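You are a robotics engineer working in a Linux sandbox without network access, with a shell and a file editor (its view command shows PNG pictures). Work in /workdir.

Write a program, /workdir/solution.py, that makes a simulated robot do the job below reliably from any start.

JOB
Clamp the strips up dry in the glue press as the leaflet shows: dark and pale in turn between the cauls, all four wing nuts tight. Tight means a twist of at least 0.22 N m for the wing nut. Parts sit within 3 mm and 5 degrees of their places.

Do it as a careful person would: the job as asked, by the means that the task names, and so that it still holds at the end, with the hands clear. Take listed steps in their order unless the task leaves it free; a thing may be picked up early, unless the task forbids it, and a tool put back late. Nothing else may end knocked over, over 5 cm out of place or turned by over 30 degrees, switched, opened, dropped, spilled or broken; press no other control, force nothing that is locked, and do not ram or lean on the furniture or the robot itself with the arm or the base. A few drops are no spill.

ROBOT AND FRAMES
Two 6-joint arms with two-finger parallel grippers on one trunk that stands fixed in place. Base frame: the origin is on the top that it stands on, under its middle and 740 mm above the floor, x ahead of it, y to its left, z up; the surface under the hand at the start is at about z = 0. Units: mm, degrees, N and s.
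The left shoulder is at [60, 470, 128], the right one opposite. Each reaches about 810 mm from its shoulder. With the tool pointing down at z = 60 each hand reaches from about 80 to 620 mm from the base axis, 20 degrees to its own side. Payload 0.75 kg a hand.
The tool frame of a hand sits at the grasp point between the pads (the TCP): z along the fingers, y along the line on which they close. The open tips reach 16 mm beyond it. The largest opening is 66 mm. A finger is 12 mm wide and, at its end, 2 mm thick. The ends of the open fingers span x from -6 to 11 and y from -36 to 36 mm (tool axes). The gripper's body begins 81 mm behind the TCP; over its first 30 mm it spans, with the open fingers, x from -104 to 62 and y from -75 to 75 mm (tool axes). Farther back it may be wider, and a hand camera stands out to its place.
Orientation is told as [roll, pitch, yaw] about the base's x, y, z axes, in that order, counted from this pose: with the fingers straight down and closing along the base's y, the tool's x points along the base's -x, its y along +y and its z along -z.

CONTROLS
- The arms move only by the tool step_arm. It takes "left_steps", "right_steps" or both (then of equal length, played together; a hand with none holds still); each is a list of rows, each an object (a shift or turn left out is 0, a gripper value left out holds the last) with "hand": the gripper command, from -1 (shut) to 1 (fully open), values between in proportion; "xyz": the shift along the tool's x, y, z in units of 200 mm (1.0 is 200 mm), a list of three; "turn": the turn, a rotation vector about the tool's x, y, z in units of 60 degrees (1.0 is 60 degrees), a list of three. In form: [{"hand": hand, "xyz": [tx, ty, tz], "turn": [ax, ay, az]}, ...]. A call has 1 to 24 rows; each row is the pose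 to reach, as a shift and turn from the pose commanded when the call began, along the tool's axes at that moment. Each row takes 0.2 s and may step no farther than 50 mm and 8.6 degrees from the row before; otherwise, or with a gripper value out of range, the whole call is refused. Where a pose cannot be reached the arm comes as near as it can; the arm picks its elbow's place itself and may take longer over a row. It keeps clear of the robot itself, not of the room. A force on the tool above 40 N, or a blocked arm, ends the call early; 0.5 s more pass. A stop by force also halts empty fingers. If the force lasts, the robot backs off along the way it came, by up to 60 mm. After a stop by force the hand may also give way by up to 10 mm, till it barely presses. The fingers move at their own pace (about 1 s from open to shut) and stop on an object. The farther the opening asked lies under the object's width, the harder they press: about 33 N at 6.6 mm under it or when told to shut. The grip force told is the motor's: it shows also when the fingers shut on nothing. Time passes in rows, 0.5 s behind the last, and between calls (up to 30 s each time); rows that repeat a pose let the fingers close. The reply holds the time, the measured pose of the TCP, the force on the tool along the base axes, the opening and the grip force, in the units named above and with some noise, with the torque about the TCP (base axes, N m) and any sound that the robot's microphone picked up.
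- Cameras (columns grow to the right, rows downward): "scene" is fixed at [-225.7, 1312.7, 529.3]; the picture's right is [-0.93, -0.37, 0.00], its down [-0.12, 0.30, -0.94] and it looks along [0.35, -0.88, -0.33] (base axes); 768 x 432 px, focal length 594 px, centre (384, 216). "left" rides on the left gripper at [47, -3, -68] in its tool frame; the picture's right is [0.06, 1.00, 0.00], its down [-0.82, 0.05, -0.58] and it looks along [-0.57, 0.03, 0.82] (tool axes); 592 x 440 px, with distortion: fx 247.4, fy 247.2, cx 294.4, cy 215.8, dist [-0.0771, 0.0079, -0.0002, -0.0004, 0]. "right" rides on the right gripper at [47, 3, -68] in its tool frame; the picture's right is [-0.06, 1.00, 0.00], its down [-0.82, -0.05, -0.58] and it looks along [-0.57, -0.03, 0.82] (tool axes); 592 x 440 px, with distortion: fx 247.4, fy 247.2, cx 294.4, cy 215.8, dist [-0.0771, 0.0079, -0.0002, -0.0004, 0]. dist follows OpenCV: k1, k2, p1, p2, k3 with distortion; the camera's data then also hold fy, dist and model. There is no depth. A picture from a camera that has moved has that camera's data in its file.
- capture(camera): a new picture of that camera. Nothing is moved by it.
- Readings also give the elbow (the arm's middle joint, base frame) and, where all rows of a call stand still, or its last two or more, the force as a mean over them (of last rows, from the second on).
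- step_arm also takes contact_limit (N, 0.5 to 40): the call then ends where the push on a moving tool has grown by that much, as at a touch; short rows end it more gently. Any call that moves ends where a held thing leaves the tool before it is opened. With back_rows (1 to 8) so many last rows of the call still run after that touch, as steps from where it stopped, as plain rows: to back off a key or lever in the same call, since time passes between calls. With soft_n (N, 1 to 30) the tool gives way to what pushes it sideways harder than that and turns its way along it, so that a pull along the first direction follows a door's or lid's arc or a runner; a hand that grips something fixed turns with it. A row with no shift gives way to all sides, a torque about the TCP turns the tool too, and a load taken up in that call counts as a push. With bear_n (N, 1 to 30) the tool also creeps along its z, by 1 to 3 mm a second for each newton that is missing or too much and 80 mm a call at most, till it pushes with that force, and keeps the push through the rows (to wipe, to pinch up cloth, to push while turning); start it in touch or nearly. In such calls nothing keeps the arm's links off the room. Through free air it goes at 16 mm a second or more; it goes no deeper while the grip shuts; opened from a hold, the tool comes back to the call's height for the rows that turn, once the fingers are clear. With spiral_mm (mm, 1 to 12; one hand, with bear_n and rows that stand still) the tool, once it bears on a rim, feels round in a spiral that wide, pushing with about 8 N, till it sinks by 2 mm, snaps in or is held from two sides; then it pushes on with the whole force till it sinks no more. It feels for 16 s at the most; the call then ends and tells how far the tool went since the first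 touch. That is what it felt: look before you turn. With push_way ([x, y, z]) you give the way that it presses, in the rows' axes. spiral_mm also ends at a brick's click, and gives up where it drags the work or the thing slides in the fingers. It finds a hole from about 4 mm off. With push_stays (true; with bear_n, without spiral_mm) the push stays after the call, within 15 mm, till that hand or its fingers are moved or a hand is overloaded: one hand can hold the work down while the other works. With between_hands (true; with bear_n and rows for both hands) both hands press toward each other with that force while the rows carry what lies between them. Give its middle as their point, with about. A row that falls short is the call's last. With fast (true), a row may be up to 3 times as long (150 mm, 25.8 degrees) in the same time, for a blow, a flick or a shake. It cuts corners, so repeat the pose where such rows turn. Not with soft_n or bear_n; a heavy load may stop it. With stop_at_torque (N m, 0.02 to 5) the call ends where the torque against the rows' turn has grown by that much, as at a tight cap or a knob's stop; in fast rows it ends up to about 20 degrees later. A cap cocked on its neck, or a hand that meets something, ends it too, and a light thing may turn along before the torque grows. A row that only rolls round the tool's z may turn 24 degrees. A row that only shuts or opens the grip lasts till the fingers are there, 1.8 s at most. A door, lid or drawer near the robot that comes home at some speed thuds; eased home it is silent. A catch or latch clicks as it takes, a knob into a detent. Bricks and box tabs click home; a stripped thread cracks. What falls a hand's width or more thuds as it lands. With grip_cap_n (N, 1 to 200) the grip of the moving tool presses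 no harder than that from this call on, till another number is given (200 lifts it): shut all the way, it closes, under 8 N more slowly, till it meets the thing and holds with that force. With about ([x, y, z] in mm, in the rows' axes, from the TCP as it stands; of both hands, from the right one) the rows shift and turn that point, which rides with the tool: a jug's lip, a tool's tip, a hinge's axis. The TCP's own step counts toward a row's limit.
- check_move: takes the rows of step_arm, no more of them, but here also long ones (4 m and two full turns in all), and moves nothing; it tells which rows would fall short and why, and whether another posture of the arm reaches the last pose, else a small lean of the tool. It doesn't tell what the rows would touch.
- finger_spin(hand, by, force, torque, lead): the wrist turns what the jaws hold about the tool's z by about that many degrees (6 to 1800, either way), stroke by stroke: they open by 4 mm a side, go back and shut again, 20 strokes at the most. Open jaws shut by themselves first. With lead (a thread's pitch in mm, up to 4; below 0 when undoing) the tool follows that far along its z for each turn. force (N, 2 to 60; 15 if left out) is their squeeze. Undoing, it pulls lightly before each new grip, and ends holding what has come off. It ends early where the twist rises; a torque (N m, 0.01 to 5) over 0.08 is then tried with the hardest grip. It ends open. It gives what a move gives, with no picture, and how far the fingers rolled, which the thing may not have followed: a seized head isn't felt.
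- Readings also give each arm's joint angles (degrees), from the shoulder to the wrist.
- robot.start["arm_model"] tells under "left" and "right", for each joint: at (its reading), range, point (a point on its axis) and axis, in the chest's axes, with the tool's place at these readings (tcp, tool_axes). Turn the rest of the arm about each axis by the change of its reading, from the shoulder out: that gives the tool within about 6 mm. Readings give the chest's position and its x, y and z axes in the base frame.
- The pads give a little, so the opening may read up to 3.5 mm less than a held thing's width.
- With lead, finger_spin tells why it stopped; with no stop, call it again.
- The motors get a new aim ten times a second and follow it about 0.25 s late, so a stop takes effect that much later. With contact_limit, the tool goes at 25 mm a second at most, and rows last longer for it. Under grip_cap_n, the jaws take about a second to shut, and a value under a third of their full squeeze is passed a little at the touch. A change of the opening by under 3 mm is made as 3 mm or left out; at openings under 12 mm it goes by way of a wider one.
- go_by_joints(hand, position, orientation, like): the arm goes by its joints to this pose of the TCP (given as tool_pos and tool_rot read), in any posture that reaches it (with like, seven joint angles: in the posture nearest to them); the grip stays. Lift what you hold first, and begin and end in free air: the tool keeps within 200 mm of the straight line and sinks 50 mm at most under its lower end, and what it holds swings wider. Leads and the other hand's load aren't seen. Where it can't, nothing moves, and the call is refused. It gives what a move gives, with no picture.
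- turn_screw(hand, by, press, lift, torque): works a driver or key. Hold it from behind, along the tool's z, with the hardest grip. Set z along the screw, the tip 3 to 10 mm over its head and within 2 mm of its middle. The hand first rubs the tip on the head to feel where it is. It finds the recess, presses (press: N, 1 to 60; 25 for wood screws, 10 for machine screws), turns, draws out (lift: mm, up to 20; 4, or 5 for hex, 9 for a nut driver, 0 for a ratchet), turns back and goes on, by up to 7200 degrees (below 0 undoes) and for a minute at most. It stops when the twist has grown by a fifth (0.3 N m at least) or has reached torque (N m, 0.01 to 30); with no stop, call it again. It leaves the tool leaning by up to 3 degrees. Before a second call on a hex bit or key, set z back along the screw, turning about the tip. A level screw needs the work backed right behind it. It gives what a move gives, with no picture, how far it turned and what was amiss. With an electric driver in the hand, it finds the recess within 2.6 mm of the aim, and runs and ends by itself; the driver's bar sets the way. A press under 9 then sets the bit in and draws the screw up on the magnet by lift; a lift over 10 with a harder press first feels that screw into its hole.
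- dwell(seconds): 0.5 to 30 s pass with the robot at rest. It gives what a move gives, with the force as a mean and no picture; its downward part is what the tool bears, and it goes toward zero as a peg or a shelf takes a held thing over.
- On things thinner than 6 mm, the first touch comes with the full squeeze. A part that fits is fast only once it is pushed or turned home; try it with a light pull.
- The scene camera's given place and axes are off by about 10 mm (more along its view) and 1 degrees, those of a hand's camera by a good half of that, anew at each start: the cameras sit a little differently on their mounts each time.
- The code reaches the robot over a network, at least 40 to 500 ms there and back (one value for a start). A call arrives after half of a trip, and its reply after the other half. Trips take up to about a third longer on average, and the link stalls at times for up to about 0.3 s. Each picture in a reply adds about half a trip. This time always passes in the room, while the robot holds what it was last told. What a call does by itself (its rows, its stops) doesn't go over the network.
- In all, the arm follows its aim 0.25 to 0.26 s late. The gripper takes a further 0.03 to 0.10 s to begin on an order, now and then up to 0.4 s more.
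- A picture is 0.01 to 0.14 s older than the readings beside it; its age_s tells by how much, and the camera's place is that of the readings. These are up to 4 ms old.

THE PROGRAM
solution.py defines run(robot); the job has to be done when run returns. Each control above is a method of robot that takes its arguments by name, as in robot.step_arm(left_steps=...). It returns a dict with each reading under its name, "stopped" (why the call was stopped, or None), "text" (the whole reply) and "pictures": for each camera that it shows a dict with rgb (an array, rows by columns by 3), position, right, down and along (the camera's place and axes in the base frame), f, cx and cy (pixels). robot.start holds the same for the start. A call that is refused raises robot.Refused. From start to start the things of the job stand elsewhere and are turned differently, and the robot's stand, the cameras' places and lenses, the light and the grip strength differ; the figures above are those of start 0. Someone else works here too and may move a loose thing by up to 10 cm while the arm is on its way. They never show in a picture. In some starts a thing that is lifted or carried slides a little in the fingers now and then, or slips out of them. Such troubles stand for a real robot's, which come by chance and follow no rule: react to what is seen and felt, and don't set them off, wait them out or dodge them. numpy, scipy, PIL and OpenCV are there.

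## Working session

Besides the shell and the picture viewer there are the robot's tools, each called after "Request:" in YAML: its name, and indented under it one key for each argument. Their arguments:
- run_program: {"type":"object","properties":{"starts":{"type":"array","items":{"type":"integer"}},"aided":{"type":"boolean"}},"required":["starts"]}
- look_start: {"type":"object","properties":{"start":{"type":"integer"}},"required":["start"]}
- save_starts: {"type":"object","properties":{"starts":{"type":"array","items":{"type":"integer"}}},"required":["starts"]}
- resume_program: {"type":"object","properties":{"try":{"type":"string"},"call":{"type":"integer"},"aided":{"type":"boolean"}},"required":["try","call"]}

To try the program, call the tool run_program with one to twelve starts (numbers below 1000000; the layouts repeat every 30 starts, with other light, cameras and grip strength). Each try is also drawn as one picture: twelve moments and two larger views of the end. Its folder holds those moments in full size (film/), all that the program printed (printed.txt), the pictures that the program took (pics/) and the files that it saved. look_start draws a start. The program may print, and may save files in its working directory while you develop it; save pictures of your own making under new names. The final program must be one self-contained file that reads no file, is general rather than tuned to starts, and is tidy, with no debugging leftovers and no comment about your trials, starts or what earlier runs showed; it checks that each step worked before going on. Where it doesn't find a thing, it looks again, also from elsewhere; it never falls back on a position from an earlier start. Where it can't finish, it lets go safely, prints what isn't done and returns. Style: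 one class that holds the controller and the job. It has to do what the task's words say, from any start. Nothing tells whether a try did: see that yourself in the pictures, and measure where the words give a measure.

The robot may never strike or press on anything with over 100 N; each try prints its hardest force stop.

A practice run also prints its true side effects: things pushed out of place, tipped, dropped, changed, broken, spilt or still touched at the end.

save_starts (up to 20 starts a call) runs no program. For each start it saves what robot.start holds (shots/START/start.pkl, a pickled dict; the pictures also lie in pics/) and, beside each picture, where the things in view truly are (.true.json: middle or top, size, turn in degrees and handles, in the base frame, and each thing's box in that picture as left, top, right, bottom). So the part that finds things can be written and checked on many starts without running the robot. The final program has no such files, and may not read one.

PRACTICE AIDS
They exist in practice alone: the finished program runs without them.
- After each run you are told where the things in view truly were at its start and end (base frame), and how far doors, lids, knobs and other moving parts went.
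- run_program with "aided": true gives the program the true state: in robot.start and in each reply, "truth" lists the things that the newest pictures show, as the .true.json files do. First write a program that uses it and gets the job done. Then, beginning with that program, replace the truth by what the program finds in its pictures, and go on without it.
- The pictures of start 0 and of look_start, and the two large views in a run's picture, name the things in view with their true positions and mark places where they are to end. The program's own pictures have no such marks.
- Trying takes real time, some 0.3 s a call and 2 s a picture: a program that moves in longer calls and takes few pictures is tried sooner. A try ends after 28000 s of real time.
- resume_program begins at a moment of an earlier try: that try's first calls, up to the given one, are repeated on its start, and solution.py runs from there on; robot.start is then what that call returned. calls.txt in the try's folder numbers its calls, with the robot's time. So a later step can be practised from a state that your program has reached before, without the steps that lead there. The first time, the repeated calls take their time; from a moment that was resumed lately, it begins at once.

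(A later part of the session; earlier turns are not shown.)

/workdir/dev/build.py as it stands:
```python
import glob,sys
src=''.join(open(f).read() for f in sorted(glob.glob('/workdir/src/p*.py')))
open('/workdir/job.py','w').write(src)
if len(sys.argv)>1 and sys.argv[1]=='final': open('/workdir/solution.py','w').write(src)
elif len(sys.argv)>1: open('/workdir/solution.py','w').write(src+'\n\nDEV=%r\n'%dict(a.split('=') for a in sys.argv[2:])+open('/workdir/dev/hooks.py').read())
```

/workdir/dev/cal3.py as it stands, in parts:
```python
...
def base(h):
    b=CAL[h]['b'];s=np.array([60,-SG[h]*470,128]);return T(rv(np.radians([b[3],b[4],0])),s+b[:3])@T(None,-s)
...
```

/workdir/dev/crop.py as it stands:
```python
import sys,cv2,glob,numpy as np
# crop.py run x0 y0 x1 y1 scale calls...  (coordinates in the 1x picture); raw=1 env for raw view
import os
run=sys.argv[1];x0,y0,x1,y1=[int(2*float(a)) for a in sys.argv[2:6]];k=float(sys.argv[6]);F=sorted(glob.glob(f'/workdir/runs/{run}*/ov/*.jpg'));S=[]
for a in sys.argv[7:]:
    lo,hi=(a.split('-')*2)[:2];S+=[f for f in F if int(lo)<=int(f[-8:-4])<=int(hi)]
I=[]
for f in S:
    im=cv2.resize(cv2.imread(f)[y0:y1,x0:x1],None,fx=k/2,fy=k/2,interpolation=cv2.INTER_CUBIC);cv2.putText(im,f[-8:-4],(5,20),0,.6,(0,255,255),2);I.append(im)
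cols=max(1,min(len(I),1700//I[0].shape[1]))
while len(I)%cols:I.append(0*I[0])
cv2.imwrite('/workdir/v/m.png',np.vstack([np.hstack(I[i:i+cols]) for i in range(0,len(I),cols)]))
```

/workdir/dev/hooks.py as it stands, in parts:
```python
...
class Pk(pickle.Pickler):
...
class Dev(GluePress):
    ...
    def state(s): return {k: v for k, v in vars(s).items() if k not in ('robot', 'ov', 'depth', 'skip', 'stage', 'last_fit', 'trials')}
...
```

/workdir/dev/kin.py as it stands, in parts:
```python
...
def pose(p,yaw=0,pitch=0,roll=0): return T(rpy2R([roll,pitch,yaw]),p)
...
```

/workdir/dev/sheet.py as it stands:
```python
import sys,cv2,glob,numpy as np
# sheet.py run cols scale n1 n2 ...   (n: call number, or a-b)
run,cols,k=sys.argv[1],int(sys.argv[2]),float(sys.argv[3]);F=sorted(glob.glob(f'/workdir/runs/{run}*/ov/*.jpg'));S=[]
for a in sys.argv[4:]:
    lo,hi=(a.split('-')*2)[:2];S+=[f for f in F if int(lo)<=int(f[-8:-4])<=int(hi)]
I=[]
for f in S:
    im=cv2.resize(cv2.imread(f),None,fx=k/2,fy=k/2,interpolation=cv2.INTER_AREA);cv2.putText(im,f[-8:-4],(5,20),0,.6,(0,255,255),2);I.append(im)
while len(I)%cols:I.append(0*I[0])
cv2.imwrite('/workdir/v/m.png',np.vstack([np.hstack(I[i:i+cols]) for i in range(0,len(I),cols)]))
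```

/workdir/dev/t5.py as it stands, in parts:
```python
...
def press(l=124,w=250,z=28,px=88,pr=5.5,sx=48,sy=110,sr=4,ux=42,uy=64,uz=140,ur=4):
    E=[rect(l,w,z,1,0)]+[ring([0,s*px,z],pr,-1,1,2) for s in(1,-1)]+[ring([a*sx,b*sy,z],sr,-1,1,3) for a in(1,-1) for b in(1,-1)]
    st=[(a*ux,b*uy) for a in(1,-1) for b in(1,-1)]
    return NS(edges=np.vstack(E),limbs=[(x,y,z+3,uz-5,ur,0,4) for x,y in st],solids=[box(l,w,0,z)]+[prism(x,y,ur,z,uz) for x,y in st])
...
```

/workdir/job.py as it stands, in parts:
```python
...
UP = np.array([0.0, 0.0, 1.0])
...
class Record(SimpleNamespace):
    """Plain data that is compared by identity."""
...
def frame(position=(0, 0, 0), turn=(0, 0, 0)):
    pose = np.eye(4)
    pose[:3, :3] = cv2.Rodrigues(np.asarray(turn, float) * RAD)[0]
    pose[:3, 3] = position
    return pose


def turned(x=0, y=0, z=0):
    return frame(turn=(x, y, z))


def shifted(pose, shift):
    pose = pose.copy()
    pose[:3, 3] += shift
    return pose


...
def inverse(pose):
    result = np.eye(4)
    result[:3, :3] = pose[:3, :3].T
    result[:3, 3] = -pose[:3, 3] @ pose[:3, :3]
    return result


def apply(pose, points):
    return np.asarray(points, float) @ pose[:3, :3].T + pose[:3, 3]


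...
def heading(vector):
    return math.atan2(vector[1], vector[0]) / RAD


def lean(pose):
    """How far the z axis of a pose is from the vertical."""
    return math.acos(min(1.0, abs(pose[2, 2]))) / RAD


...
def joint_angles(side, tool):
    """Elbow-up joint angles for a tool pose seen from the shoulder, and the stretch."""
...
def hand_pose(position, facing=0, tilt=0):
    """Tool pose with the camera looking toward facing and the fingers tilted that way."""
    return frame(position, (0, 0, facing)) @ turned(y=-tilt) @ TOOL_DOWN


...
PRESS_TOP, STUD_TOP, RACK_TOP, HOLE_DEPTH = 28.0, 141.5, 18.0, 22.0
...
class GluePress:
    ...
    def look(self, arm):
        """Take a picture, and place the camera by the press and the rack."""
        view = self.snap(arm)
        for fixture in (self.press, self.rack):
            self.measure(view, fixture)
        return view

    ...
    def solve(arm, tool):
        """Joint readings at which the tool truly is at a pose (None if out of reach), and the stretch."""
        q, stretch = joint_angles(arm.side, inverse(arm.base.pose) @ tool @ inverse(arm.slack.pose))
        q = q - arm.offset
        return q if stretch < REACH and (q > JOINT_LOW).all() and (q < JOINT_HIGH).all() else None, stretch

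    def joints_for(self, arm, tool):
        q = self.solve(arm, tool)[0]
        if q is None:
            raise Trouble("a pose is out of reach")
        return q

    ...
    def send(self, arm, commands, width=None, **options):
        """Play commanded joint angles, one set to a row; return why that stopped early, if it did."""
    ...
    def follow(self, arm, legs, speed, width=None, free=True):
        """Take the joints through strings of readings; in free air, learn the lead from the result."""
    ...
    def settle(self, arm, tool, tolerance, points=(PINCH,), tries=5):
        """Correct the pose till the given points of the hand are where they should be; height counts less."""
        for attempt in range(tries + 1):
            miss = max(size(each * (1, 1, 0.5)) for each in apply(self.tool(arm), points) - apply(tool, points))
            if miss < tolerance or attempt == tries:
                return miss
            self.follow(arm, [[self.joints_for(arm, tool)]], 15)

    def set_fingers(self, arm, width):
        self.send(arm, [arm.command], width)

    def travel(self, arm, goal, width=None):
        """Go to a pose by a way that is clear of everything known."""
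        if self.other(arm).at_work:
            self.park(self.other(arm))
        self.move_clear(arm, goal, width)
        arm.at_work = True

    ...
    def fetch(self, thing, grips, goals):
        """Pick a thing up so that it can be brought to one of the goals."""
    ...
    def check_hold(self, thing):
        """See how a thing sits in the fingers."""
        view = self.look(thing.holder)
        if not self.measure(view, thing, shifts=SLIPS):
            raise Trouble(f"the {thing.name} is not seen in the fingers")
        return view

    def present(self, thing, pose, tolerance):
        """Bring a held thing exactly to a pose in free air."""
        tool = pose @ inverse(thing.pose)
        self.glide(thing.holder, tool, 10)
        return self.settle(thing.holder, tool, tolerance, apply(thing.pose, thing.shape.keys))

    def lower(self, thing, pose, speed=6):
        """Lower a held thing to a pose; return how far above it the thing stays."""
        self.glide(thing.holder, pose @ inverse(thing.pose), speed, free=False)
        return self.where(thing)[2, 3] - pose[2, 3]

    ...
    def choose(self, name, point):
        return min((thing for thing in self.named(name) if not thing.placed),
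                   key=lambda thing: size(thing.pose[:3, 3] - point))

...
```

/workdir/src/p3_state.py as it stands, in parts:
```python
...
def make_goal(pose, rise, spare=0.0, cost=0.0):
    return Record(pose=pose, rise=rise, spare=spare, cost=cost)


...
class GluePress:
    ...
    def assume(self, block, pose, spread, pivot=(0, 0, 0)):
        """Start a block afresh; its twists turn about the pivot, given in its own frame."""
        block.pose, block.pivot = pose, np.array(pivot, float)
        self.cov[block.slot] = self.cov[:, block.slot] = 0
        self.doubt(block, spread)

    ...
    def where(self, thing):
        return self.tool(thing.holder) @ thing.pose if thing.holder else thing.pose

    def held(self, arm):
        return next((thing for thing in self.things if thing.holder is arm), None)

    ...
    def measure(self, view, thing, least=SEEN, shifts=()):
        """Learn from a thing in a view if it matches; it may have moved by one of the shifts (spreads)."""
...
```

Request:
resume_program:
  try: "015_start0"
  call: 382

```text
start 0: the program ran to its end; ended at 824 s after 59 calls; force stops 0; side effects: none; picture: runs/016_start0/film.png
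truly, at the start (base frame, mm): green caul middle [263.0, 175.0, 6.0], turned 1.0 degrees; dark strip middle [328.0, 257.0, 5.0], turned 3.0 degrees; pale strip middle [304.0, -261.0, 5.0], turned 4.0 degrees; dark strip middle [298.0, 332.0, 5.0], turned 5.0 degrees; pale strip middle [288.0, -334.0, 5.0], turned 0.0 degrees; dark strip middle [359.0, 498.0, 5.0], turned -117.0 degrees; pale strip middle [293.0, -448.0, 5.0], turned -152.0 degrees; green caul middle [216.0, -178.0, 6.0], turned 4.0 degrees; cross batten middle [338.0, 69.0, 8.0], turned -83.0 degrees; cross batten middle [326.0, -71.0, 8.0], turned -87.0 degrees; guide pin middle [452.0, 140.0, 54.0], turned -89.0 degrees; guide pin middle [455.0, -140.0, 54.0], turned -89.0 degrees; wide washer middle [425.0, 93.0, 28.0], turned -89.0 degrees; wide washer middle [426.0, 31.0, 28.0], turned -89.0 degrees; wide washer middle [426.0, -31.0, 28.0], turned -89.0 degrees; wide washer middle [427.0, -93.0, 28.0], turned -89.0 degrees
truly, at the end (base frame, mm): green caul middle [243.0, 0.0, 34.0], turned -90.0 degrees; dark strip middle [244.0, 1.0, 45.0], turned -90.0 degrees; pale strip middle [243.0, 0.0, 55.0], turned 90.0 degrees; dark strip middle [244.0, 0.0, 65.0], turned -90.0 degrees; pale strip middle [244.0, 0.0, 75.0], turned 90.0 degrees; dark strip middle [244.0, 0.0, 85.0], turned 90.0 degrees; pale strip middle [243.0, -1.0, 95.0], turned -90.0 degrees; green caul middle [243.0, 1.0, 106.0], turned 90.0 degrees; cross batten middle [243.0, 64.0, 120.0], turned 0.0 degrees; cross batten middle [243.0, -63.0, 120.0], turned 0.0 degrees; guide pin middle [243.0, 88.0, 57.0], turned -57.0 degrees; wide washer middle [200.0, 64.0, 129.0], turned 28.0 degrees; wide washer middle [425.0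, 31.0, 28.0], turned -90.0 degrees; wide washer middle [426.0, -31.0, 28.0], turned -90.0 degrees; wide washer middle [426.0, -93.0, 28.0], turned -90.0 degrees; wing nut middle [475.0, 93.0, 30.0], turned 0.0 degrees
2  6.3 ]
slid [22.91  4.48  0.06] [30.  0.  0.]
   [390] plan cross batten: right cost 2.6 gap 4.8 fall 8 open 39 | at [349. -71.  17.] lean 15 q6 124 str 467 -> at [248. -62. 129.] lean 15 q6 60 str 514 (0.7s)
   [392] see cross batten: ok 0.85 n254 twist [-0.16 -0.    0.06 -0.03  0.   -0.09]
   [394] see cross batten: ok 0.83 n275 twist [ 0.   -0.08  0.12 -0.06 -0.01 -0.  ]
   [396] settle 2 -> 0.72 (tol 1.2) [-1.1  0.1  5.1] [-1.7 -0.1  0. ] [-0.2 -0.4 -1.1]
   [398] settle 0 -> 0.50 (tol 0.8) [ 0.2 -0.4 -0.3]
   [399] grip 26.8 force 32.9
   [401] see cross batten held: ok 0.79*/0.79/0.79 n276 twist [-0.25  0.44  0.26 -0.18 -1.23 -0.34]
   [404] see cross batten held: ok 0.79*/0.79/0.79 n275 twist [-0.07  0.1   0.03 -0.04 -0.03  0.07]
   [405] settle 0 -> 0.90 (tol 1.5) [0.1 0.5 1. ]
   [406] see cross batten held: ok 0.78*/0.79/0.79 n275 twist [-0.03  0.04  0.01 -0.03  0.    0.03]
   [407] settle 0 -> 0.67 (tol 0.7) [-0.3 -0.2 -0.8]
   [409] see cross batten held: ok 0.78*/0.78/0.78 n275 twist [0.03 0.06 0.02 0.14 0.   0.01]
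sunk [9.36 9.55] [-0.22 -0.65 -9.5 ]
short -0.09318943761785192
   [414] see cross batten: ok 0.80 n195 twist [ 0.03  0.75 -0.28 -0.93 -0.1   0.27]
batten [-0.03 -0.73 -0.28] 0.9236734835379304
== stage 14 set_washer [(-42, 64)] call 414 wall 39 cpu 10
   [414] plan washer: left cost 1.8 gap 4.7 fall 0.0 open 38 | at [422.  92.  40.] lean 0 q6 -71 str 538 -> at [204.  66. 142.] lean 0 q6 72 str 481 (2.8s)
   [418] see washer: ok 0.86 n74 twist [-0.82 -0.78  0.03  0.   -0.   -0.  ]
   [420] see washer: ok 0.85 n88 twist [-0.01 -0.01  0.08  0.01  0.   -0.  ]
   [421] settle 1 -> 0.98 (tol 1.2) [-0.3  1.   2.2] [ 0.2  0.7 -1.3]
   [426] settle 3 -> 0.69 (tol 0.8) [-0.7  0.  -2.6] [-0.  -1.4  2.2] [-0.   0.8 -0.5] [0.3 0.6 0.3]
   [427] grip 25.8 force 33.4
   [429] see washer held: ok 0.76*/0.76/0.76 n92 twist [ 0.32  0.01  0.15 -0.58 -0.17  0.01]
   [432] see washer held: ok 0.78*/0.76/0.77 n93 twist [ 0.1   0.03 -0.14  0.05 -0.15 -0.  ]
   [433] settle 0 -> 0.84 (tol 1.5) [-0.6 -0.2 -1.1]
   [434] see washer held: ok 0.78*/0.77/0.77 n91 twist [ 0.03 -0.01 -0.01  0.07  0.01 -0.  ]
   [435] settle 0 -> 0.59 (tol 0.7) [-0.4 -0.4  0.5]
   [437] see washer held: ok 0.74*/0.74/0.74 n83 twist [-0.01 -0.   -0.01 -0.01  0.02  0.  ]
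sunk [6.] [ 0.52  0.24 -6.  ]
short 1.2447868193808915
   [441] see washer: ok 0.79 n77 twist [-0.61 -0.11  0.42 -0.   -0.46  0.02]
washer [0.2  0.54 0.43] 0.3864823665724131
end: call 441 pics 16 wall 68 cpu 16
```

```bash
cd /workdir/dev; python3 sheet.py 016 3 0.9 418 429 432 434 437 441;  python3 build.py dev resume=/workdir/runs/016_start0/state_14_441.pkl
```

```text
(no output)
```

View /workdir/v/m.png

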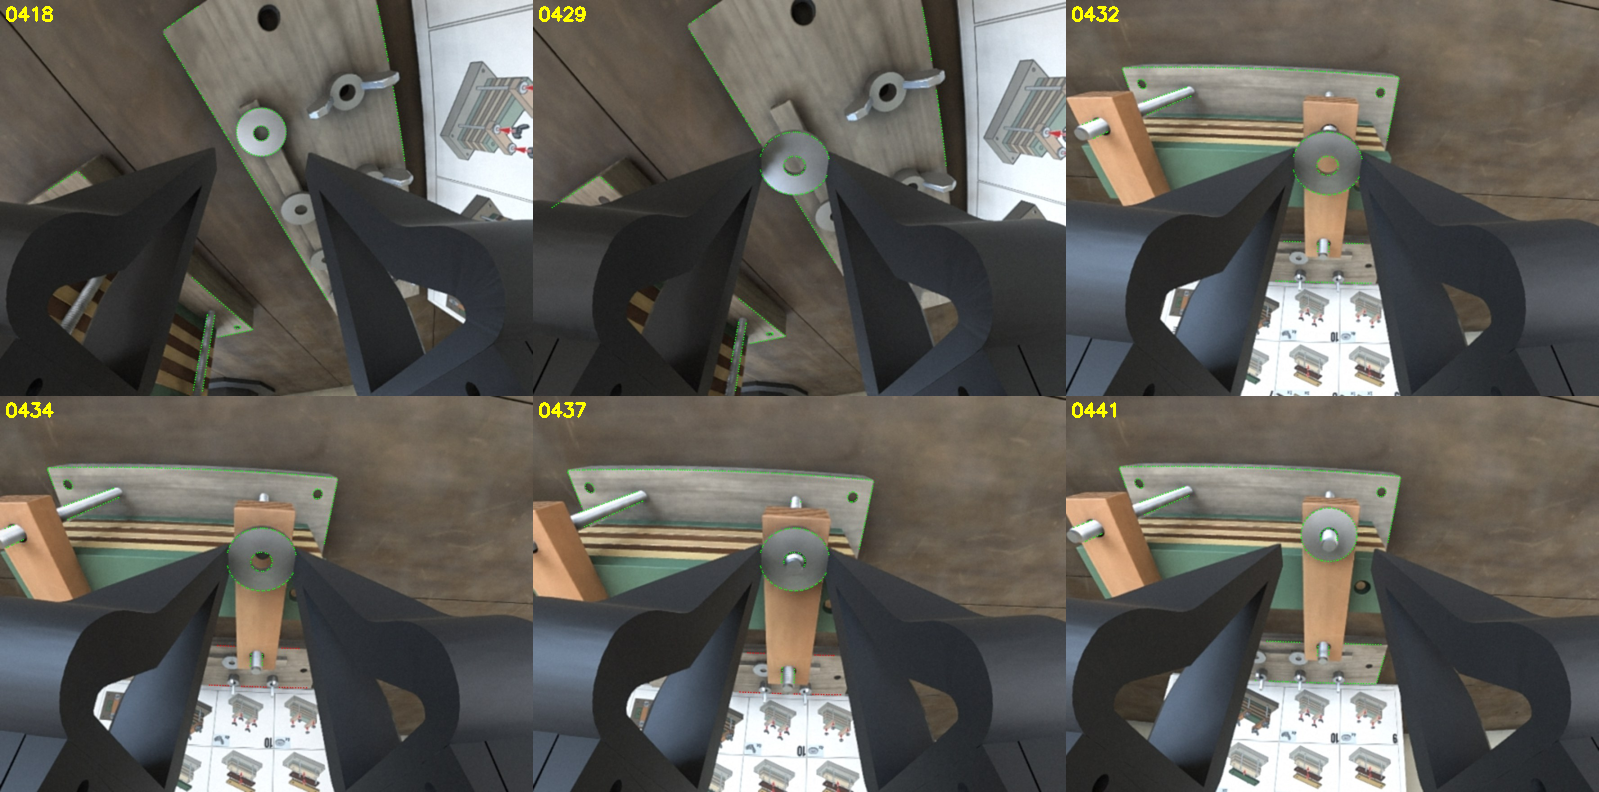

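Request:
resume_program:
  try: "016_start0"
  call: 441

```text
start 0: the program ran to its end; ended at 947 s after 69 calls; force stops 0; side effects: none; picture: runs/017_start0/film.png
truly, at the start (base frame, mm): green caul middle [263.0, 175.0, 6.0], turned 1.0 degrees; dark strip middle [328.0, 257.0, 5.0], turned 3.0 degrees; pale strip middle [304.0, -261.0, 5.0], turned 4.0 degrees; dark strip middle [298.0, 332.0, 5.0], turned 5.0 degrees; pale strip middle [288.0, -334.0, 5.0], turned 0.0 degrees; dark strip middle [359.0, 498.0, 5.0], turned -117.0 degrees; pale strip middle [293.0, -448.0, 5.0], turned -152.0 degrees; green caul middle [216.0, -178.0, 6.0], turned 4.0 degrees; cross batten middle [338.0, 69.0, 8.0], turned -83.0 degrees; cross batten middle [326.0, -71.0, 8.0], turned -87.0 degrees; guide pin middle [452.0, 140.0, 54.0], turned -89.0 degrees; guide pin middle [455.0, -140.0, 54.0], turned -89.0 degrees; wide washer middle [425.0, 93.0, 28.0], turned -89.0 degrees; wide washer middle [426.0, 31.0, 28.0], turned -89.0 degrees; wide washer middle [426.0, -31.0, 28.0], turned -89.0 degrees; wide washer middle [427.0, -93.0, 28.0], turned -89.0 degrees
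truly, at the end (base frame, mm): green caul middle [243.0, 0.0, 34.0], turned -90.0 degrees; dark strip middle [244.0, 1.0, 45.0], turned -90.0 degrees; pale strip middle [243.0, 0.0, 55.0], turned 90.0 degrees; dark strip middle [244.0, 0.0, 65.0], turned -90.0 degrees; pale strip middle [244.0, 0.0, 75.0], turned 90.0 degrees; dark strip middle [244.0, 0.0, 85.0], turned 90.0 degrees; pale strip middle [243.0, -1.0, 95.0], turned -90.0 degrees; green caul middle [243.0, 1.0, 106.0], turned 90.0 degrees; cross batten middle [243.0, 64.0, 120.0], turned 1.0 degrees; cross batten middle [244.0, -63.0, 120.0], turned -1.0 degrees; guide pin middle [243.0, 88.0, 57.0], turned -57.0 degrees; guide pin middle [243.0, -88.0, 57.0], turned -124.0 degrees; wide washer middle [201.0, 64.0, 130.0], turned 29.0 degrees; wide washer middle [285.0, 64.0, 130.0], turned -24.0 degrees; wide washer middle [202.0, -64.0, 130.0], turned -157.0 degrees; wide washer middle [285.0, -64.0, 130.0], turned 152.0 degrees
-0.7   0.28  0.7  -0.04 -0.43  0.02]
washer [-0.11  0.67  0.66] 0.36326967798318655
== stage 16 set_washer [(-42, -64)] call 463 wall 28 cpu 7
   [463] plan washer: right cost 2.8 gap 4.4 fall 0.0 open 38 | at [426. -28.  40.] lean 15 q6 -11 str 536 -> at [200. -62. 142.] lean 15 q6 83 str 469 (2.8s)
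   [467] see washer: ok 0.85 n86 twist [-1.45 -1.07  0.06 -0.   -0.   -0.01]
   [469] see washer: ok 0.85 n96 twist [ 0.05  0.16  0.09 -0.01  0.   -0.  ]
   [471] settle 2 -> 0.42 (tol 1.2) [-0.1  0.4  4.3] [-0.5 -1.3 -1.1] [-0.1  0.3 -0.6]
   [473] settle 0 -> 0.61 (tol 0.8) [0.1 0.5 0.5]
   [474] grip 25.7 force 33.4
   [476] see washer held: ok 0.84*/0.84/0.84 n100 twist [-0.31  0.44  0.    0.67 -0.51 -0.01]
   [478] see washer held: ok 0.83*/0.84/0.84 n100 twist [-0.02  0.01 -0.06 -0.01 -0.1   0.  ]
   [479] settle 0 -> 0.75 (tol 1.5) [0.5 0.5 0.1]
   [480] see washer held: ok 0.78*/0.78/0.78 n100 twist [-0.02  0.   -0.01 -0.02 -0.03 -0.  ]
   [481] settle 0 -> 0.54 (tol 0.7) [ 0.  -0.3  0.8]
   [483] see washer held: ok 0.68*/0.67/0.68 n83 twist [-0.02 -0.01 -0.04 -0.04 -0.04  0.  ]
sunk [9.06] [ 0.24 -0.37 -9.06]
short 0.016939136605572003
   [487] see washer: ok 0.69 n80 twist [ 0.66 -0.3   0.91  0.1   0.4   0.03]
washer [0.55 0.39 0.91] 0.45532535766055854
== stage 17 set_washer [(42, -64)] call 487 wall 56 cpu 13
   [487] plan washer: right cost 2.0 gap 4.7 fall 0.0 open 38 | at [425. -87.  40.] lean 0 q6 -73 str 543 -> at [287. -62. 141.] lean 0 q6 62 str 516 (3.5s)
   [490] see washer: ok 0.86 n82 twist [-1.91 -0.73  0.04 -0.   -0.   -0.  ]
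   [492] see washer: ok 0.85 n97 twist [-0.05  0.02  0.1  -0.   -0.    0.  ]
   [493] settle 1 -> 0.96 (tol 1.2) [ 1.4 -0.1  3.8] [-0.4 -0.4 -1.5]
   [495] settle 0 -> 0.27 (tol 0.8) [-0.2  0.2 -0.1]
   [496] grip 25.8 force 32.4
   [498] see washer held: ok 0.58*/0.57/0.54 n111 twist [-0.36 -0.33 -0.48  1.41 -0.25 -0.02]
   [501] see washer held: ok 0.69*/0.70/0.71 n109 twist [-0.1  -0.14  0.1   0.89  0.07  0.01]
   [502] settle 0 -> 0.85 (tol 1.5) [-0.1  0.8 -0.2]
   [503] see washer held: ok 0.68*/0.68/0.63 n107 twist [-0.05 -0.04  0.08  0.18  0.06 -0.01]
   [504] settle 0 -> 0.67 (tol 0.7) [ 0.1 -0.4 -1. ]
   [506] see washer held: ok 0.76*/0.76/0.77 n102 twist [-0.05 -0.05  0.06  0.21  0.13  0.  ]
sunk [5.25] [-0.39  0.28 -5.26]
short 1.3425596875616748
   [510] see washer: ok 0.75 n86 twist [-0.03 -0.36  1.03  0.06  0.52  0.  ]
washer [0.3  0.14 1.01] 0.5797931716644674
end: call 510 pics 21 wall 81 cpu 20
```

```bash
cd /workdir; grep -v "see .*: ok" runs/017_start0/printed.txt | cut -c1-170 | head -40
```

```text
== stage 15 set_washer [(42, 64)] call 441 wall 0 cpu 1
   [441] plan washer: left cost 2.2 gap 4.4 fall 0.0 open 38 | at [426.  33.  40.] lean 15 q6 -9 str 532 -> at [284.  66. 142.] lean 15 q6 72 str 488 (2.9s)
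   [446] settle 1 -> 1.19 (tol 1.2) [1.1 0.5 4.5] [-0.1  1.  -1. ]
   [449] settle 1 -> 0.58 (tol 0.8) [ 1.  -0.3  0.4] [-0.4 -0.2 -0.6]
   [450] grip 25.8 force 32.7
   [455] settle 0 -> 0.18 (tol 1.5) [-0.  -0.  -0.3]
   [457] settle 0 -> 0.65 (tol 0.7) [-0.1 -0.3  1.2]
sunk [6.47] [-0.62  0.21 -6.48]
short 1.6316758556381217
washer [-0.11  0.67  0.66] 0.36326967798318655
== stage 16 set_washer [(-42, -64)] call 463 wall 28 cpu 7
   [463] plan washer: right cost 2.8 gap 4.4 fall 0.0 open 38 | at [426. -28.  40.] lean 15 q6 -11 str 536 -> at [200. -62. 142.] lean 15 q6 83 str 469 (2.8s)
   [471] settle 2 -> 0.42 (tol 1.2) [-0.1  0.4  4.3] [-0.5 -1.3 -1.1] [-0.1  0.3 -0.6]
   [473] settle 0 -> 0.61 (tol 0.8) [0.1 0.5 0.5]
   [474] grip 25.7 force 33.4
   [479] settle 0 -> 0.75 (tol 1.5) [0.5 0.5 0.1]
   [481] settle 0 -> 0.54 (tol 0.7) [ 0.  -0.3  0.8]
sunk [9.06] [ 0.24 -0.37 -9.06]
short 0.016939136605572003
washer [0.55 0.39 0.91] 0.45532535766055854
== stage 17 set_washer [(42, -64)] call 487 wall 56 cpu 13
   [487] plan washer: right cost 2.0 gap 4.7 fall 0.0 open 38 | at [425. -87.  40.] lean 0 q6 -73 str 543 -> at [287. -62. 141.] lean 0 q6 62 str 516 (3.5s)
   [493] settle 1 -> 0.96 (tol 1.2) [ 1.4 -0.1  3.8] [-0.4 -0.4 -1.5]
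   [495] settle 0 -> 0.27 (tol 0.8) [-0.2  0.2 -0.1]
   [496] grip 25.8 force 32.4
   [502] settle 0 -> 0.85 (tol 1.5) [-0.1  0.8 -0.2]
   [504] settle 0 -> 0.67 (tol 0.7) [ 0.1 -0.4 -1. ]
sunk [5.25] [-0.39  0.28 -5.26]
short 1.3425596875616748
washer [0.3  0.14 1.01] 0.5797931716644674
end: call 510 pics 21 wall 81 cpu 20
```

```bash
cd /workdir/dev; cat > x2.py <<'E'
nut=s.choose('wing nut',np.array([475,93,18.]))
def g(facing,tilt):
    tool=hand_pose((0,0,0),facing,tilt)
    return Record(tool=shifted(tool,np.array([0,0,11.5])-apply(tool,(0.7,0,8))),width=46,opening=58,play=0,cost=0)
seat=frame((42,64,STUD_TOP))
goals=[make_goal(s.press.pose@seat@turned(z=a),25) for a in range(0,360,15)]
plan=s.fetch(nut,[g(90,0),g(270,0)],goals,) 
arm=plan.arm
print('in hand',nut.pose)
# start of stroke
best=min(range(0,360,15),key=lambda a:abs(s.solve(arm,s.press.pose@seat@turned(z=a)@inverse(nut.pose))[0][5]-arm.side*90))
seat=seat@turned(z=best)
E=lambda z:shifted(s.press.pose@seat,z*UP)
s.travel(arm,E(20)@inverse(nut.pose));s.check_hold(nut)
s.present(nut,E(7),1.5);s.check_hold(nut);s.present(nut,E(3),.5)
def rep(tag):
    r=arm.reply;n=arm.name
    print(tag,(inverse(s.press.pose)@s.where(nut))[:3,3]-(42,64,STUD_TOP),'lean %.1f'%lean(s.where(nut)),'q6 %.1f cmd %.1f'%(arm.q[5],arm.command[5]),'F',r[n+'_wrist_force'],'T',r[n+'_ft_torque'],'w',arm.width,r['stopped'])
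rep('above')
s.lower(nut,E(-4),3);rep('down');s.check_hold(nut)
for k in range(6):
    c=arm.command.copy();s.send(arm,[c+np.eye(6)[5]*-arm.side*a for a in (10,20,30,30,30)]);rep(f'turn {k}')
s.check_hold(nut);rep('end')
with open(f'state_17_{s.robot.n}.pkl','wb') as fh: Pk(fh).dump(s.state())
E
python3 build.py dev resume=/workdir/runs/017_start0/state_17_510.pkl exp=/workdir/dev/x2.py
```

```text
(no output)
```

Request:
resume_program:
  try: "017_start0"
  call: 510

```text
start 0: the program ran to its end; ended at 969 s after 13 calls; force stops 0; side effects: press nut is still touched; picture: runs/018_start0/film.png
truly, at the start (base frame, mm): green caul middle [263.0, 175.0, 6.0], turned 1.0 degrees; dark strip middle [328.0, 257.0, 5.0], turned 3.0 degrees; pale strip middle [304.0, -261.0, 5.0], turned 4.0 degrees; dark strip middle [298.0, 332.0, 5.0], turned 5.0 degrees; pale strip middle [288.0, -334.0, 5.0], turned 0.0 degrees; dark strip middle [359.0, 498.0, 5.0], turned -117.0 degrees; pale strip middle [293.0, -448.0, 5.0], turned -152.0 degrees; green caul middle [216.0, -178.0, 6.0], turned 4.0 degrees; cross batten middle [338.0, 69.0, 8.0], turned -83.0 degrees; cross batten middle [326.0, -71.0, 8.0], turned -87.0 degrees; guide pin middle [452.0, 140.0, 54.0], turned -89.0 degrees; guide pin middle [455.0, -140.0, 54.0], turned -89.0 degrees; wide washer middle [425.0, 93.0, 28.0], turned -89.0 degrees; wide washer middle [426.0, 31.0, 28.0], turned -89.0 degrees; wide washer middle [426.0, -31.0, 28.0], turned -89.0 degrees; wide washer middle [427.0, -93.0, 28.0], turned -89.0 degrees
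truly, at the end (base frame, mm): green caul middle [243.0, 0.0, 34.0], turned -90.0 degrees; dark strip middle [244.0, 1.0, 45.0], turned -90.0 degrees; pale strip middle [243.0, 0.0, 55.0], turned 90.0 degrees; dark strip middle [244.0, 0.0, 65.0], turned -90.0 degrees; pale strip middle [244.0, 0.0, 75.0], turned 90.0 degrees; dark strip middle [244.0, 0.0, 85.0], turned 90.0 degrees; pale strip middle [243.0, -1.0, 95.0], turned -90.0 degrees; green caul middle [243.0, 1.0, 106.0], turned 90.0 degrees; cross batten middle [243.0, 64.0, 120.0], turned 1.0 degrees; cross batten middle [244.0, -63.0, 120.0], turned -1.0 degrees; wide washer middle [201.0, 64.0, 130.0], turned 29.0 degrees; wide washer middle [202.0, -64.0, 130.0], turned -157.0 degrees; wide washer middle [285.0, -64.0, 130.0], turned 152.0 degrees; wing nut middle [474.0, 93.0, 64.0], turned 1.0 degrees; wing nut middle [475.0, 31.0, 30.0], turned 0.0 degrees; wing nut middle [476.0, -31.0, 30.0], turned 0.0 degrees
   [510] plan wing nut: left cost 2.1 gap 3.9 fall 0.0 open 58 | at [475.  95.  38.] lean 0 q6 -45 str 572 -> at [284.  65. 161.] lean 0 q6 3 str 520 (0.2s)
   [513] see wing nut: ok 0.68 n129 twist [-1.18 -0.86 -0.05 -0.01  0.01 -0.31]
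   [515] see wing nut: ok 0.59 n157 twist [-0.03  0.04 -0.02 -0.01 -0.    0.08]
   [515] settle 0 -> 0.92 (tol 1.2) [-0.8  0.2  0.3]
   [520] settle 3 -> 0.34 (tol 0.8) [ 0.9 -1.9 -0.9] [ 0.7  0.2 -0.1] [ 0.8 -0.1  0.4] [-0.3 -0.1  0. ]
   [521] grip 43.8 force 33.3
   [523] see wing nut held: ok 0.56*/0.57/0.56 n180 twist [-0.33 -0.23 -0.04 -0.89 -0.28 -0.14]
in hand [[-0.01  1.    0.01  0.4 ]
 [ 1.    0.01 -0.    0.2 ]
 [-0.    0.01 -1.   19.62]
 [ 0.    0.    0.    1.  ]]
Traceback (most recent call last):
  File "solution.py", line 1447, in run
    if 'exp' in DEV: exec(open(DEV['exp']).read(), dict(globals(), job=job, s=job))
                     ~~~~^^^^^^^^^^^^^^^^^^^^^^^^^^^^^^^^^^^^^^^^^^^^^^^^^^^^^^^^^^
  File "<string>", line 11, in <module>
  File "<string>", line 11, in <lambda>
TypeError: 'NoneType' object is not subscriptable

end: call 523 pics 3 wall 10 cpu 2
```

```bash
cd /workdir/dev; sed -i 's/abs(s.solve(arm,s.press.pose@seat@turned(z=a)@inverse(nut.pose))\[0\]\[5\]-arm.side\*90)/abs(joint_angles(arm.side,inverse(arm.base.pose)@s.press.pose@seat@turned(z=a)@inverse(nut.pose))[0][5]-arm.side*90)/' x2.py
```

```text
(no output)
```

Request:
resume_program:
  try: "017_start0"
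  call: 510

```text
start 0: the program ran to its end; ended at 996 s after 29 calls; force stops 0; side effects: press nut is still touched; picture: runs/019_start0/film.png
truly, at the start (base frame, mm): green caul middle [263.0, 175.0, 6.0], turned 1.0 degrees; dark strip middle [328.0, 257.0, 5.0], turned 3.0 degrees; pale strip middle [304.0, -261.0, 5.0], turned 4.0 degrees; dark strip middle [298.0, 332.0, 5.0], turned 5.0 degrees; pale strip middle [288.0, -334.0, 5.0], turned 0.0 degrees; dark strip middle [359.0, 498.0, 5.0], turned -117.0 degrees; pale strip middle [293.0, -448.0, 5.0], turned -152.0 degrees; green caul middle [216.0, -178.0, 6.0], turned 4.0 degrees; cross batten middle [338.0, 69.0, 8.0], turned -83.0 degrees; cross batten middle [326.0, -71.0, 8.0], turned -87.0 degrees; guide pin middle [452.0, 140.0, 54.0], turned -89.0 degrees; guide pin middle [455.0, -140.0, 54.0], turned -89.0 degrees; wide washer middle [425.0, 93.0, 28.0], turned -89.0 degrees; wide washer middle [426.0, 31.0, 28.0], turned -89.0 degrees; wide washer middle [426.0, -31.0, 28.0], turned -89.0 degrees; wide washer middle [427.0, -93.0, 28.0], turned -89.0 degrees
truly, at the end (base frame, mm): green caul middle [243.0, 0.0, 34.0], turned -90.0 degrees; dark strip middle [244.0, 1.0, 45.0], turned -90.0 degrees; pale strip middle [243.0, 0.0, 55.0], turned 90.0 degrees; dark strip middle [244.0, 0.0, 65.0], turned -90.0 degrees; pale strip middle [244.0, 0.0, 75.0], turned 90.0 degrees; dark strip middle [244.0, 0.0, 85.0], turned 90.0 degrees; pale strip middle [243.0, -1.0, 95.0], turned -90.0 degrees; green caul middle [243.0, 1.0, 106.0], turned 90.0 degrees; cross batten middle [243.0, 64.0, 120.0], turned 1.0 degrees; cross batten middle [244.0,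 -63.0, 120.0], turned -1.0 degrees; wide washer middle [201.0, 64.0, 130.0], turned 29.0 degrees; wide washer middle [285.0, 64.0, 130.0], turned -24.0 degrees; wide washer middle [202.0, -64.0, 130.0], turned -157.0 degrees; wing nut middle [285.0, 64.0, 148.0], turned -58.0 degrees; wing nut middle [475.0, 31.0, 30.0], turned 0.0 degrees; wing nut middle [476.0, -31.0, 30.0], turned 0.0 degrees
   [510] plan wing nut: left cost 2.1 gap 3.9 fall 0.0 open 58 | at [475.  95.  38.] lean 0 q6 -45 str 572 -> at [284.  65. 161.] lean 0 q6 3 str 520 (0.2s)
   [513] see wing nut: ok 0.64 n132 twist [-1.18 -1.07 -0.02 -0.01  0.   -0.24]
   [515] see wing nut: ok 0.61 n158 twist [-0.04  0.12 -0.08 -0.02  0.   -0.01]
   [517] settle 2 -> 1.20 (tol 1.2) [-1.2  0.8  0.4] [ 1.5 -0.4  0.7] [ 0.8  0.1 -1.8]
   [521] settle 2 -> 0.39 (tol 0.8) [ 0.6 -1.1 -1. ] [-1.2  0.1  1.6] [-0.4  0.   0.1]
   [522] grip 43.0 force 33.1
   [524] see wing nut held: ok 0.58*/0.58/0.59 n182 twist [-0.6   0.47  0.09 -0.57 -2.2  -0.59]
in hand [[-0.01  1.    0.01  0.25]
 [ 1.    0.01 -0.04  1.08]
 [-0.04  0.01 -1.   17.92]
 [ 0.    0.    0.    1.  ]]
   [527] see wing nut held: ok 0.67*/0.68/0.67 n184 twist [-0.18  0.    0.29  0.27 -0.17  0.02]
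   [528] settle 0 -> 0.24 (tol 1.5) [-0.1 -0.  -0.4]
   [529] see wing nut held: ok 0.69*/0.70/0.69 n185 twist [-0.03  0.01  0.06  0.09 -0.1   0.03]
   [530] settle 0 -> 0.35 (tol 0.5) [-0.3  0.  -0.4]
above [-0.27  0.07  2.56] lean 0.2 q6 92.4 cmd 92.6 F [-0.7, 0.9, 1.7] T [0.02, -0.07, -0.07] w 43.0 None
down [-0.17 -0.25 -2.33] lean 0.2 q6 92.6 cmd 92.6 F [-3.7, 2.5, 2.4] T [-0.01, -0.09, -0.08] w 43.0 None
   [532] see wing nut held: ok 0.69*/0.70/0.70 n182 twist [-0.02  0.01  0.03  0.02 -0.06 -0.  ]
turn 0 [ 0.35  0.26 -4.32] lean 1.3 q6 63.0 cmd 62.6 F [0.9, -3.4, 6.4] T [0.41, 0.05, 0.11] w 42.9 None
turn 1 [ 0.72 -0.12 -4.43] lean 2.6 q6 33.1 cmd 32.6 F [-0.6, -1.7, 4.5] T [-0.03, 0.18, 0.15] w 42.9 None
turn 2 [ 1.12 -0.5  -5.22] lean 3.9 q6 3.0 cmd 2.6 F [-1.5, 0.1, 3.1] T [0.04, 0.13, 0.15] w 42.3 None
turn 3 [ 1.11 -1.04 -5.7 ] lean 4.8 q6 -26.9 cmd -27.4 F [-4.6, 5.7, -1.0] T [-0.21, 0.24, 0.11] w 42.1 None
turn 4 [ 0.81 -1.38 -6.07] lean 5.5 q6 -57.2 cmd -57.4 F [-3.2, 5.3, -2.0] T [-0.07, 0.1, 0.13] w 42.0 None
turn 5 [ 0.56 -1.8  -6.54] lean 5.7 q6 -86.9 cmd -87.4 F [-2.1, 1.8, 1.2] T [0.12, 0.11, 0.11] w 41.9 None
   [539] see wing nut held: ok 0.27/0.69*/0.71 n185 twist [-0.57  0.9   2.1   4.11  0.07  1.35]
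end [-0.46 -0.48 -4.62] lean 1.5 q6 -86.9 cmd -87.4 F [-2.1, 1.8, 1.2] T [0.12, 0.11, 0.11] w 41.9 None
end: call 539 pics 7 wall 27 cpu 5
```

```bash
cd /workdir; python3 dev/crop.py 019 190 90 400 260 2.6 513-560
```

```text
(no output)
```

View /workdir/v/m.png

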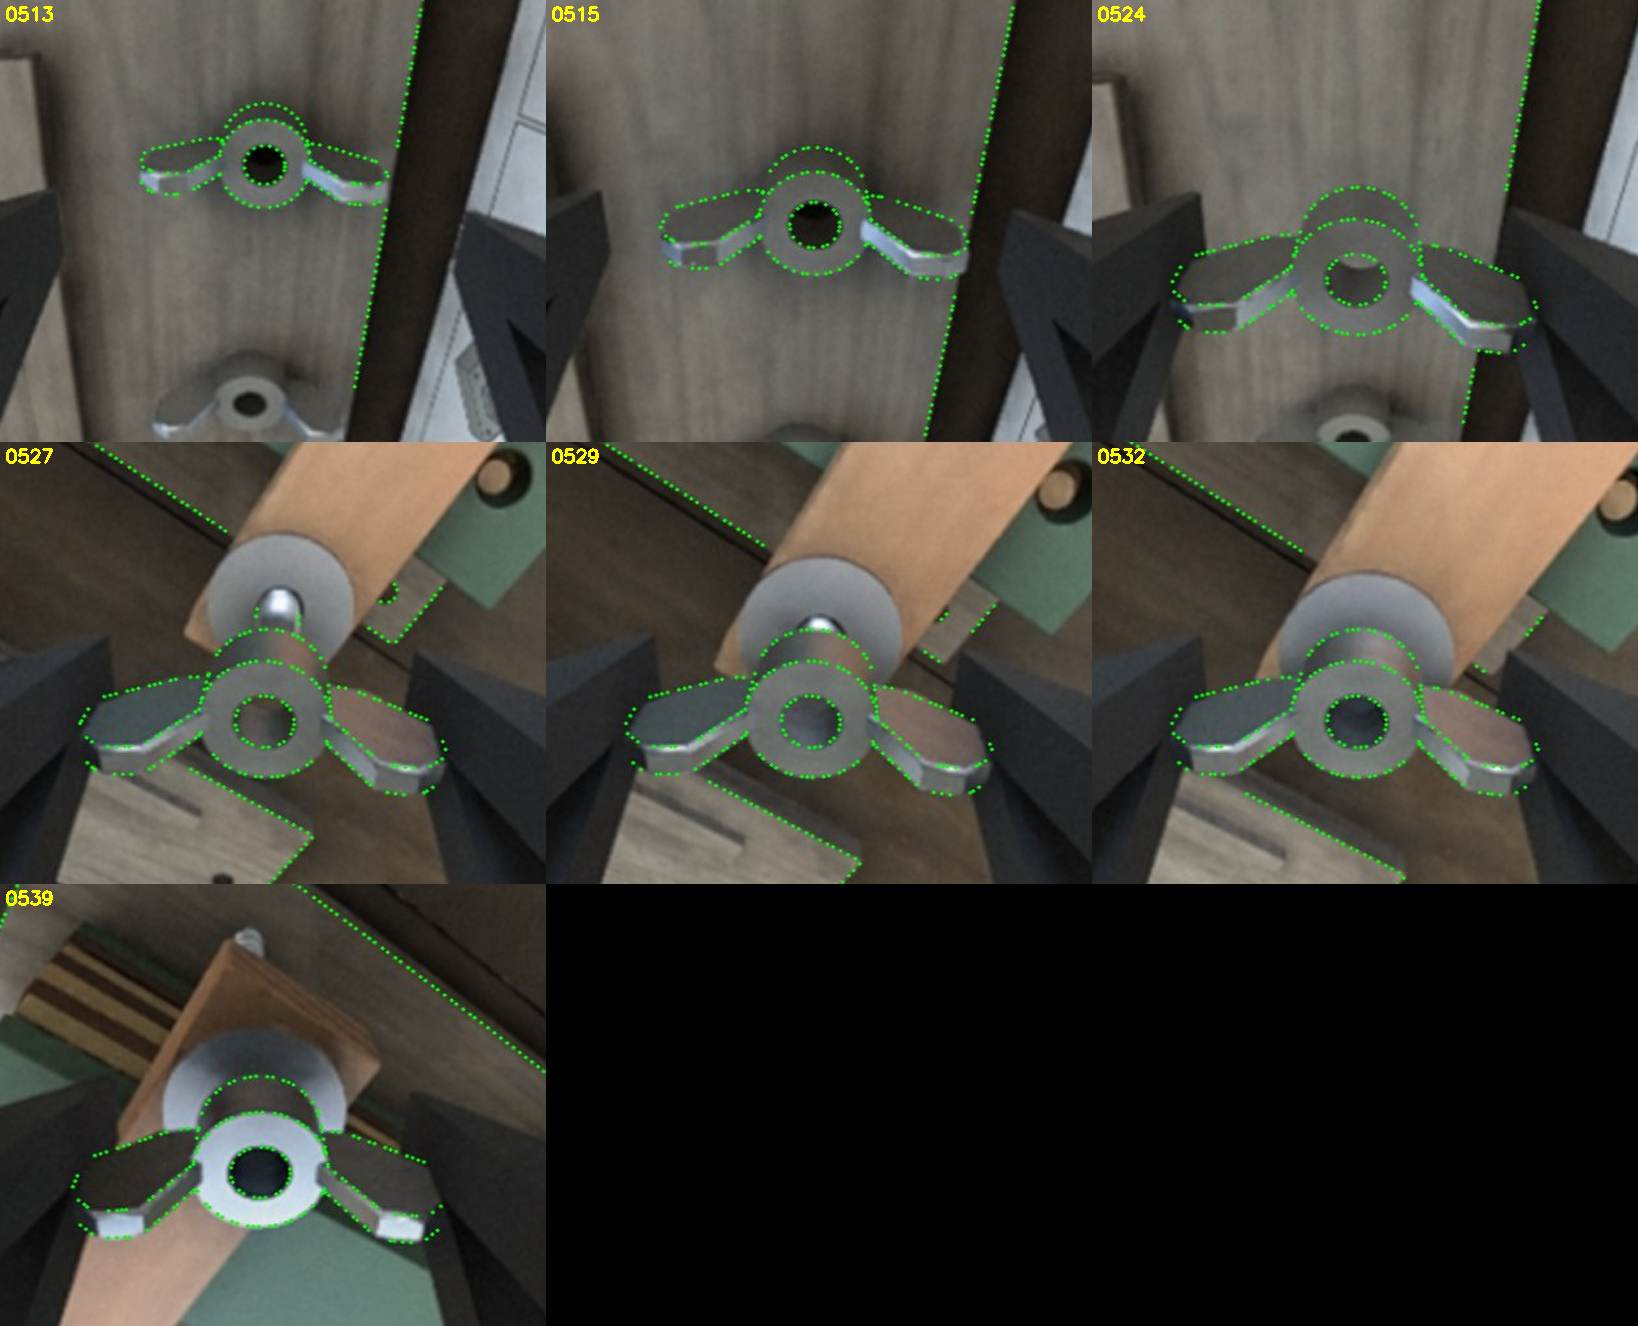

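```bash
cd /workdir/dev; cat > x3.py <<'E'
arm=s.arms[0];nut=s.held(arm);stud=np.array([42,64,0.])
def rep(tag):
    r=arm.reply;n=arm.name
    print(tag,(inverse(s.press.pose)@s.tool(arm))[:3,3]-stud,'q6 %.1f cmd %.1f'%(arm.q[5],arm.command[5]),'F',r[n+'_wrist_force'],'T',r[n+'_ft_torque'],'w',arm.width,r['stopped'])
def see():
    p=nut.pose;s.assume(nut,frame((*apply(s.press.pose,stud)[:2],p[2,3]),(0,0,heading(p[:,0]))),(.4,.4,1.2,1.5,1.5,5))
    s.measure(s.look(arm),nut);print('nut',(inverse(s.press.pose)@nut.pose)[:3,3]-stud,'head %.1f lean %.1f'%(heading(nut.pose[:,0]),lean(nut.pose)))
nut.pose=s.where(nut);nut.holder=None;nut.placed=True
s.set_fingers(arm,58);see()
E5=np.eye(6)[5]*-arm.side
def grip_pose():
    c=apply(s.press.pose,stud)+UP*(nut.pose[2,3]+19.5)
    P=[hand_pose(c,heading(nut.pose[:,0])+a) for a in (90,270)]
    return min(P,key=lambda p:abs(joint_angles(arm.side,inverse(arm.base.pose)@p)[0][5]-arm.side*80))
for k in range(12):
    s.follow(arm,[[s.joints_for(arm,grip_pose())]],40)
    s.settle(arm,grip_pose(),1.0,tries=2);see()
    if nut.pose[2,3]<132.2: break
    s.set_fingers(arm,0);rep('shut')
    c=arm.command.copy();s.send(arm,[c+E5*a for a in (10,30,50,70,90,110,130,150,170,180,180)],stop_at_torque=0.3);rep('turned')
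    s.set_fingers(arm,58);nut.pose=shifted(nut.pose,-.6*UP)
with open(f'state_17_{s.robot.n}.pkl','wb') as fh: Pk(fh).dump(s.state())
E
python3 build.py dev resume=/workdir/runs/019_start0/state_17_539.pkl exp=/workdir/dev/x3.py
```

```text
(no output)
```

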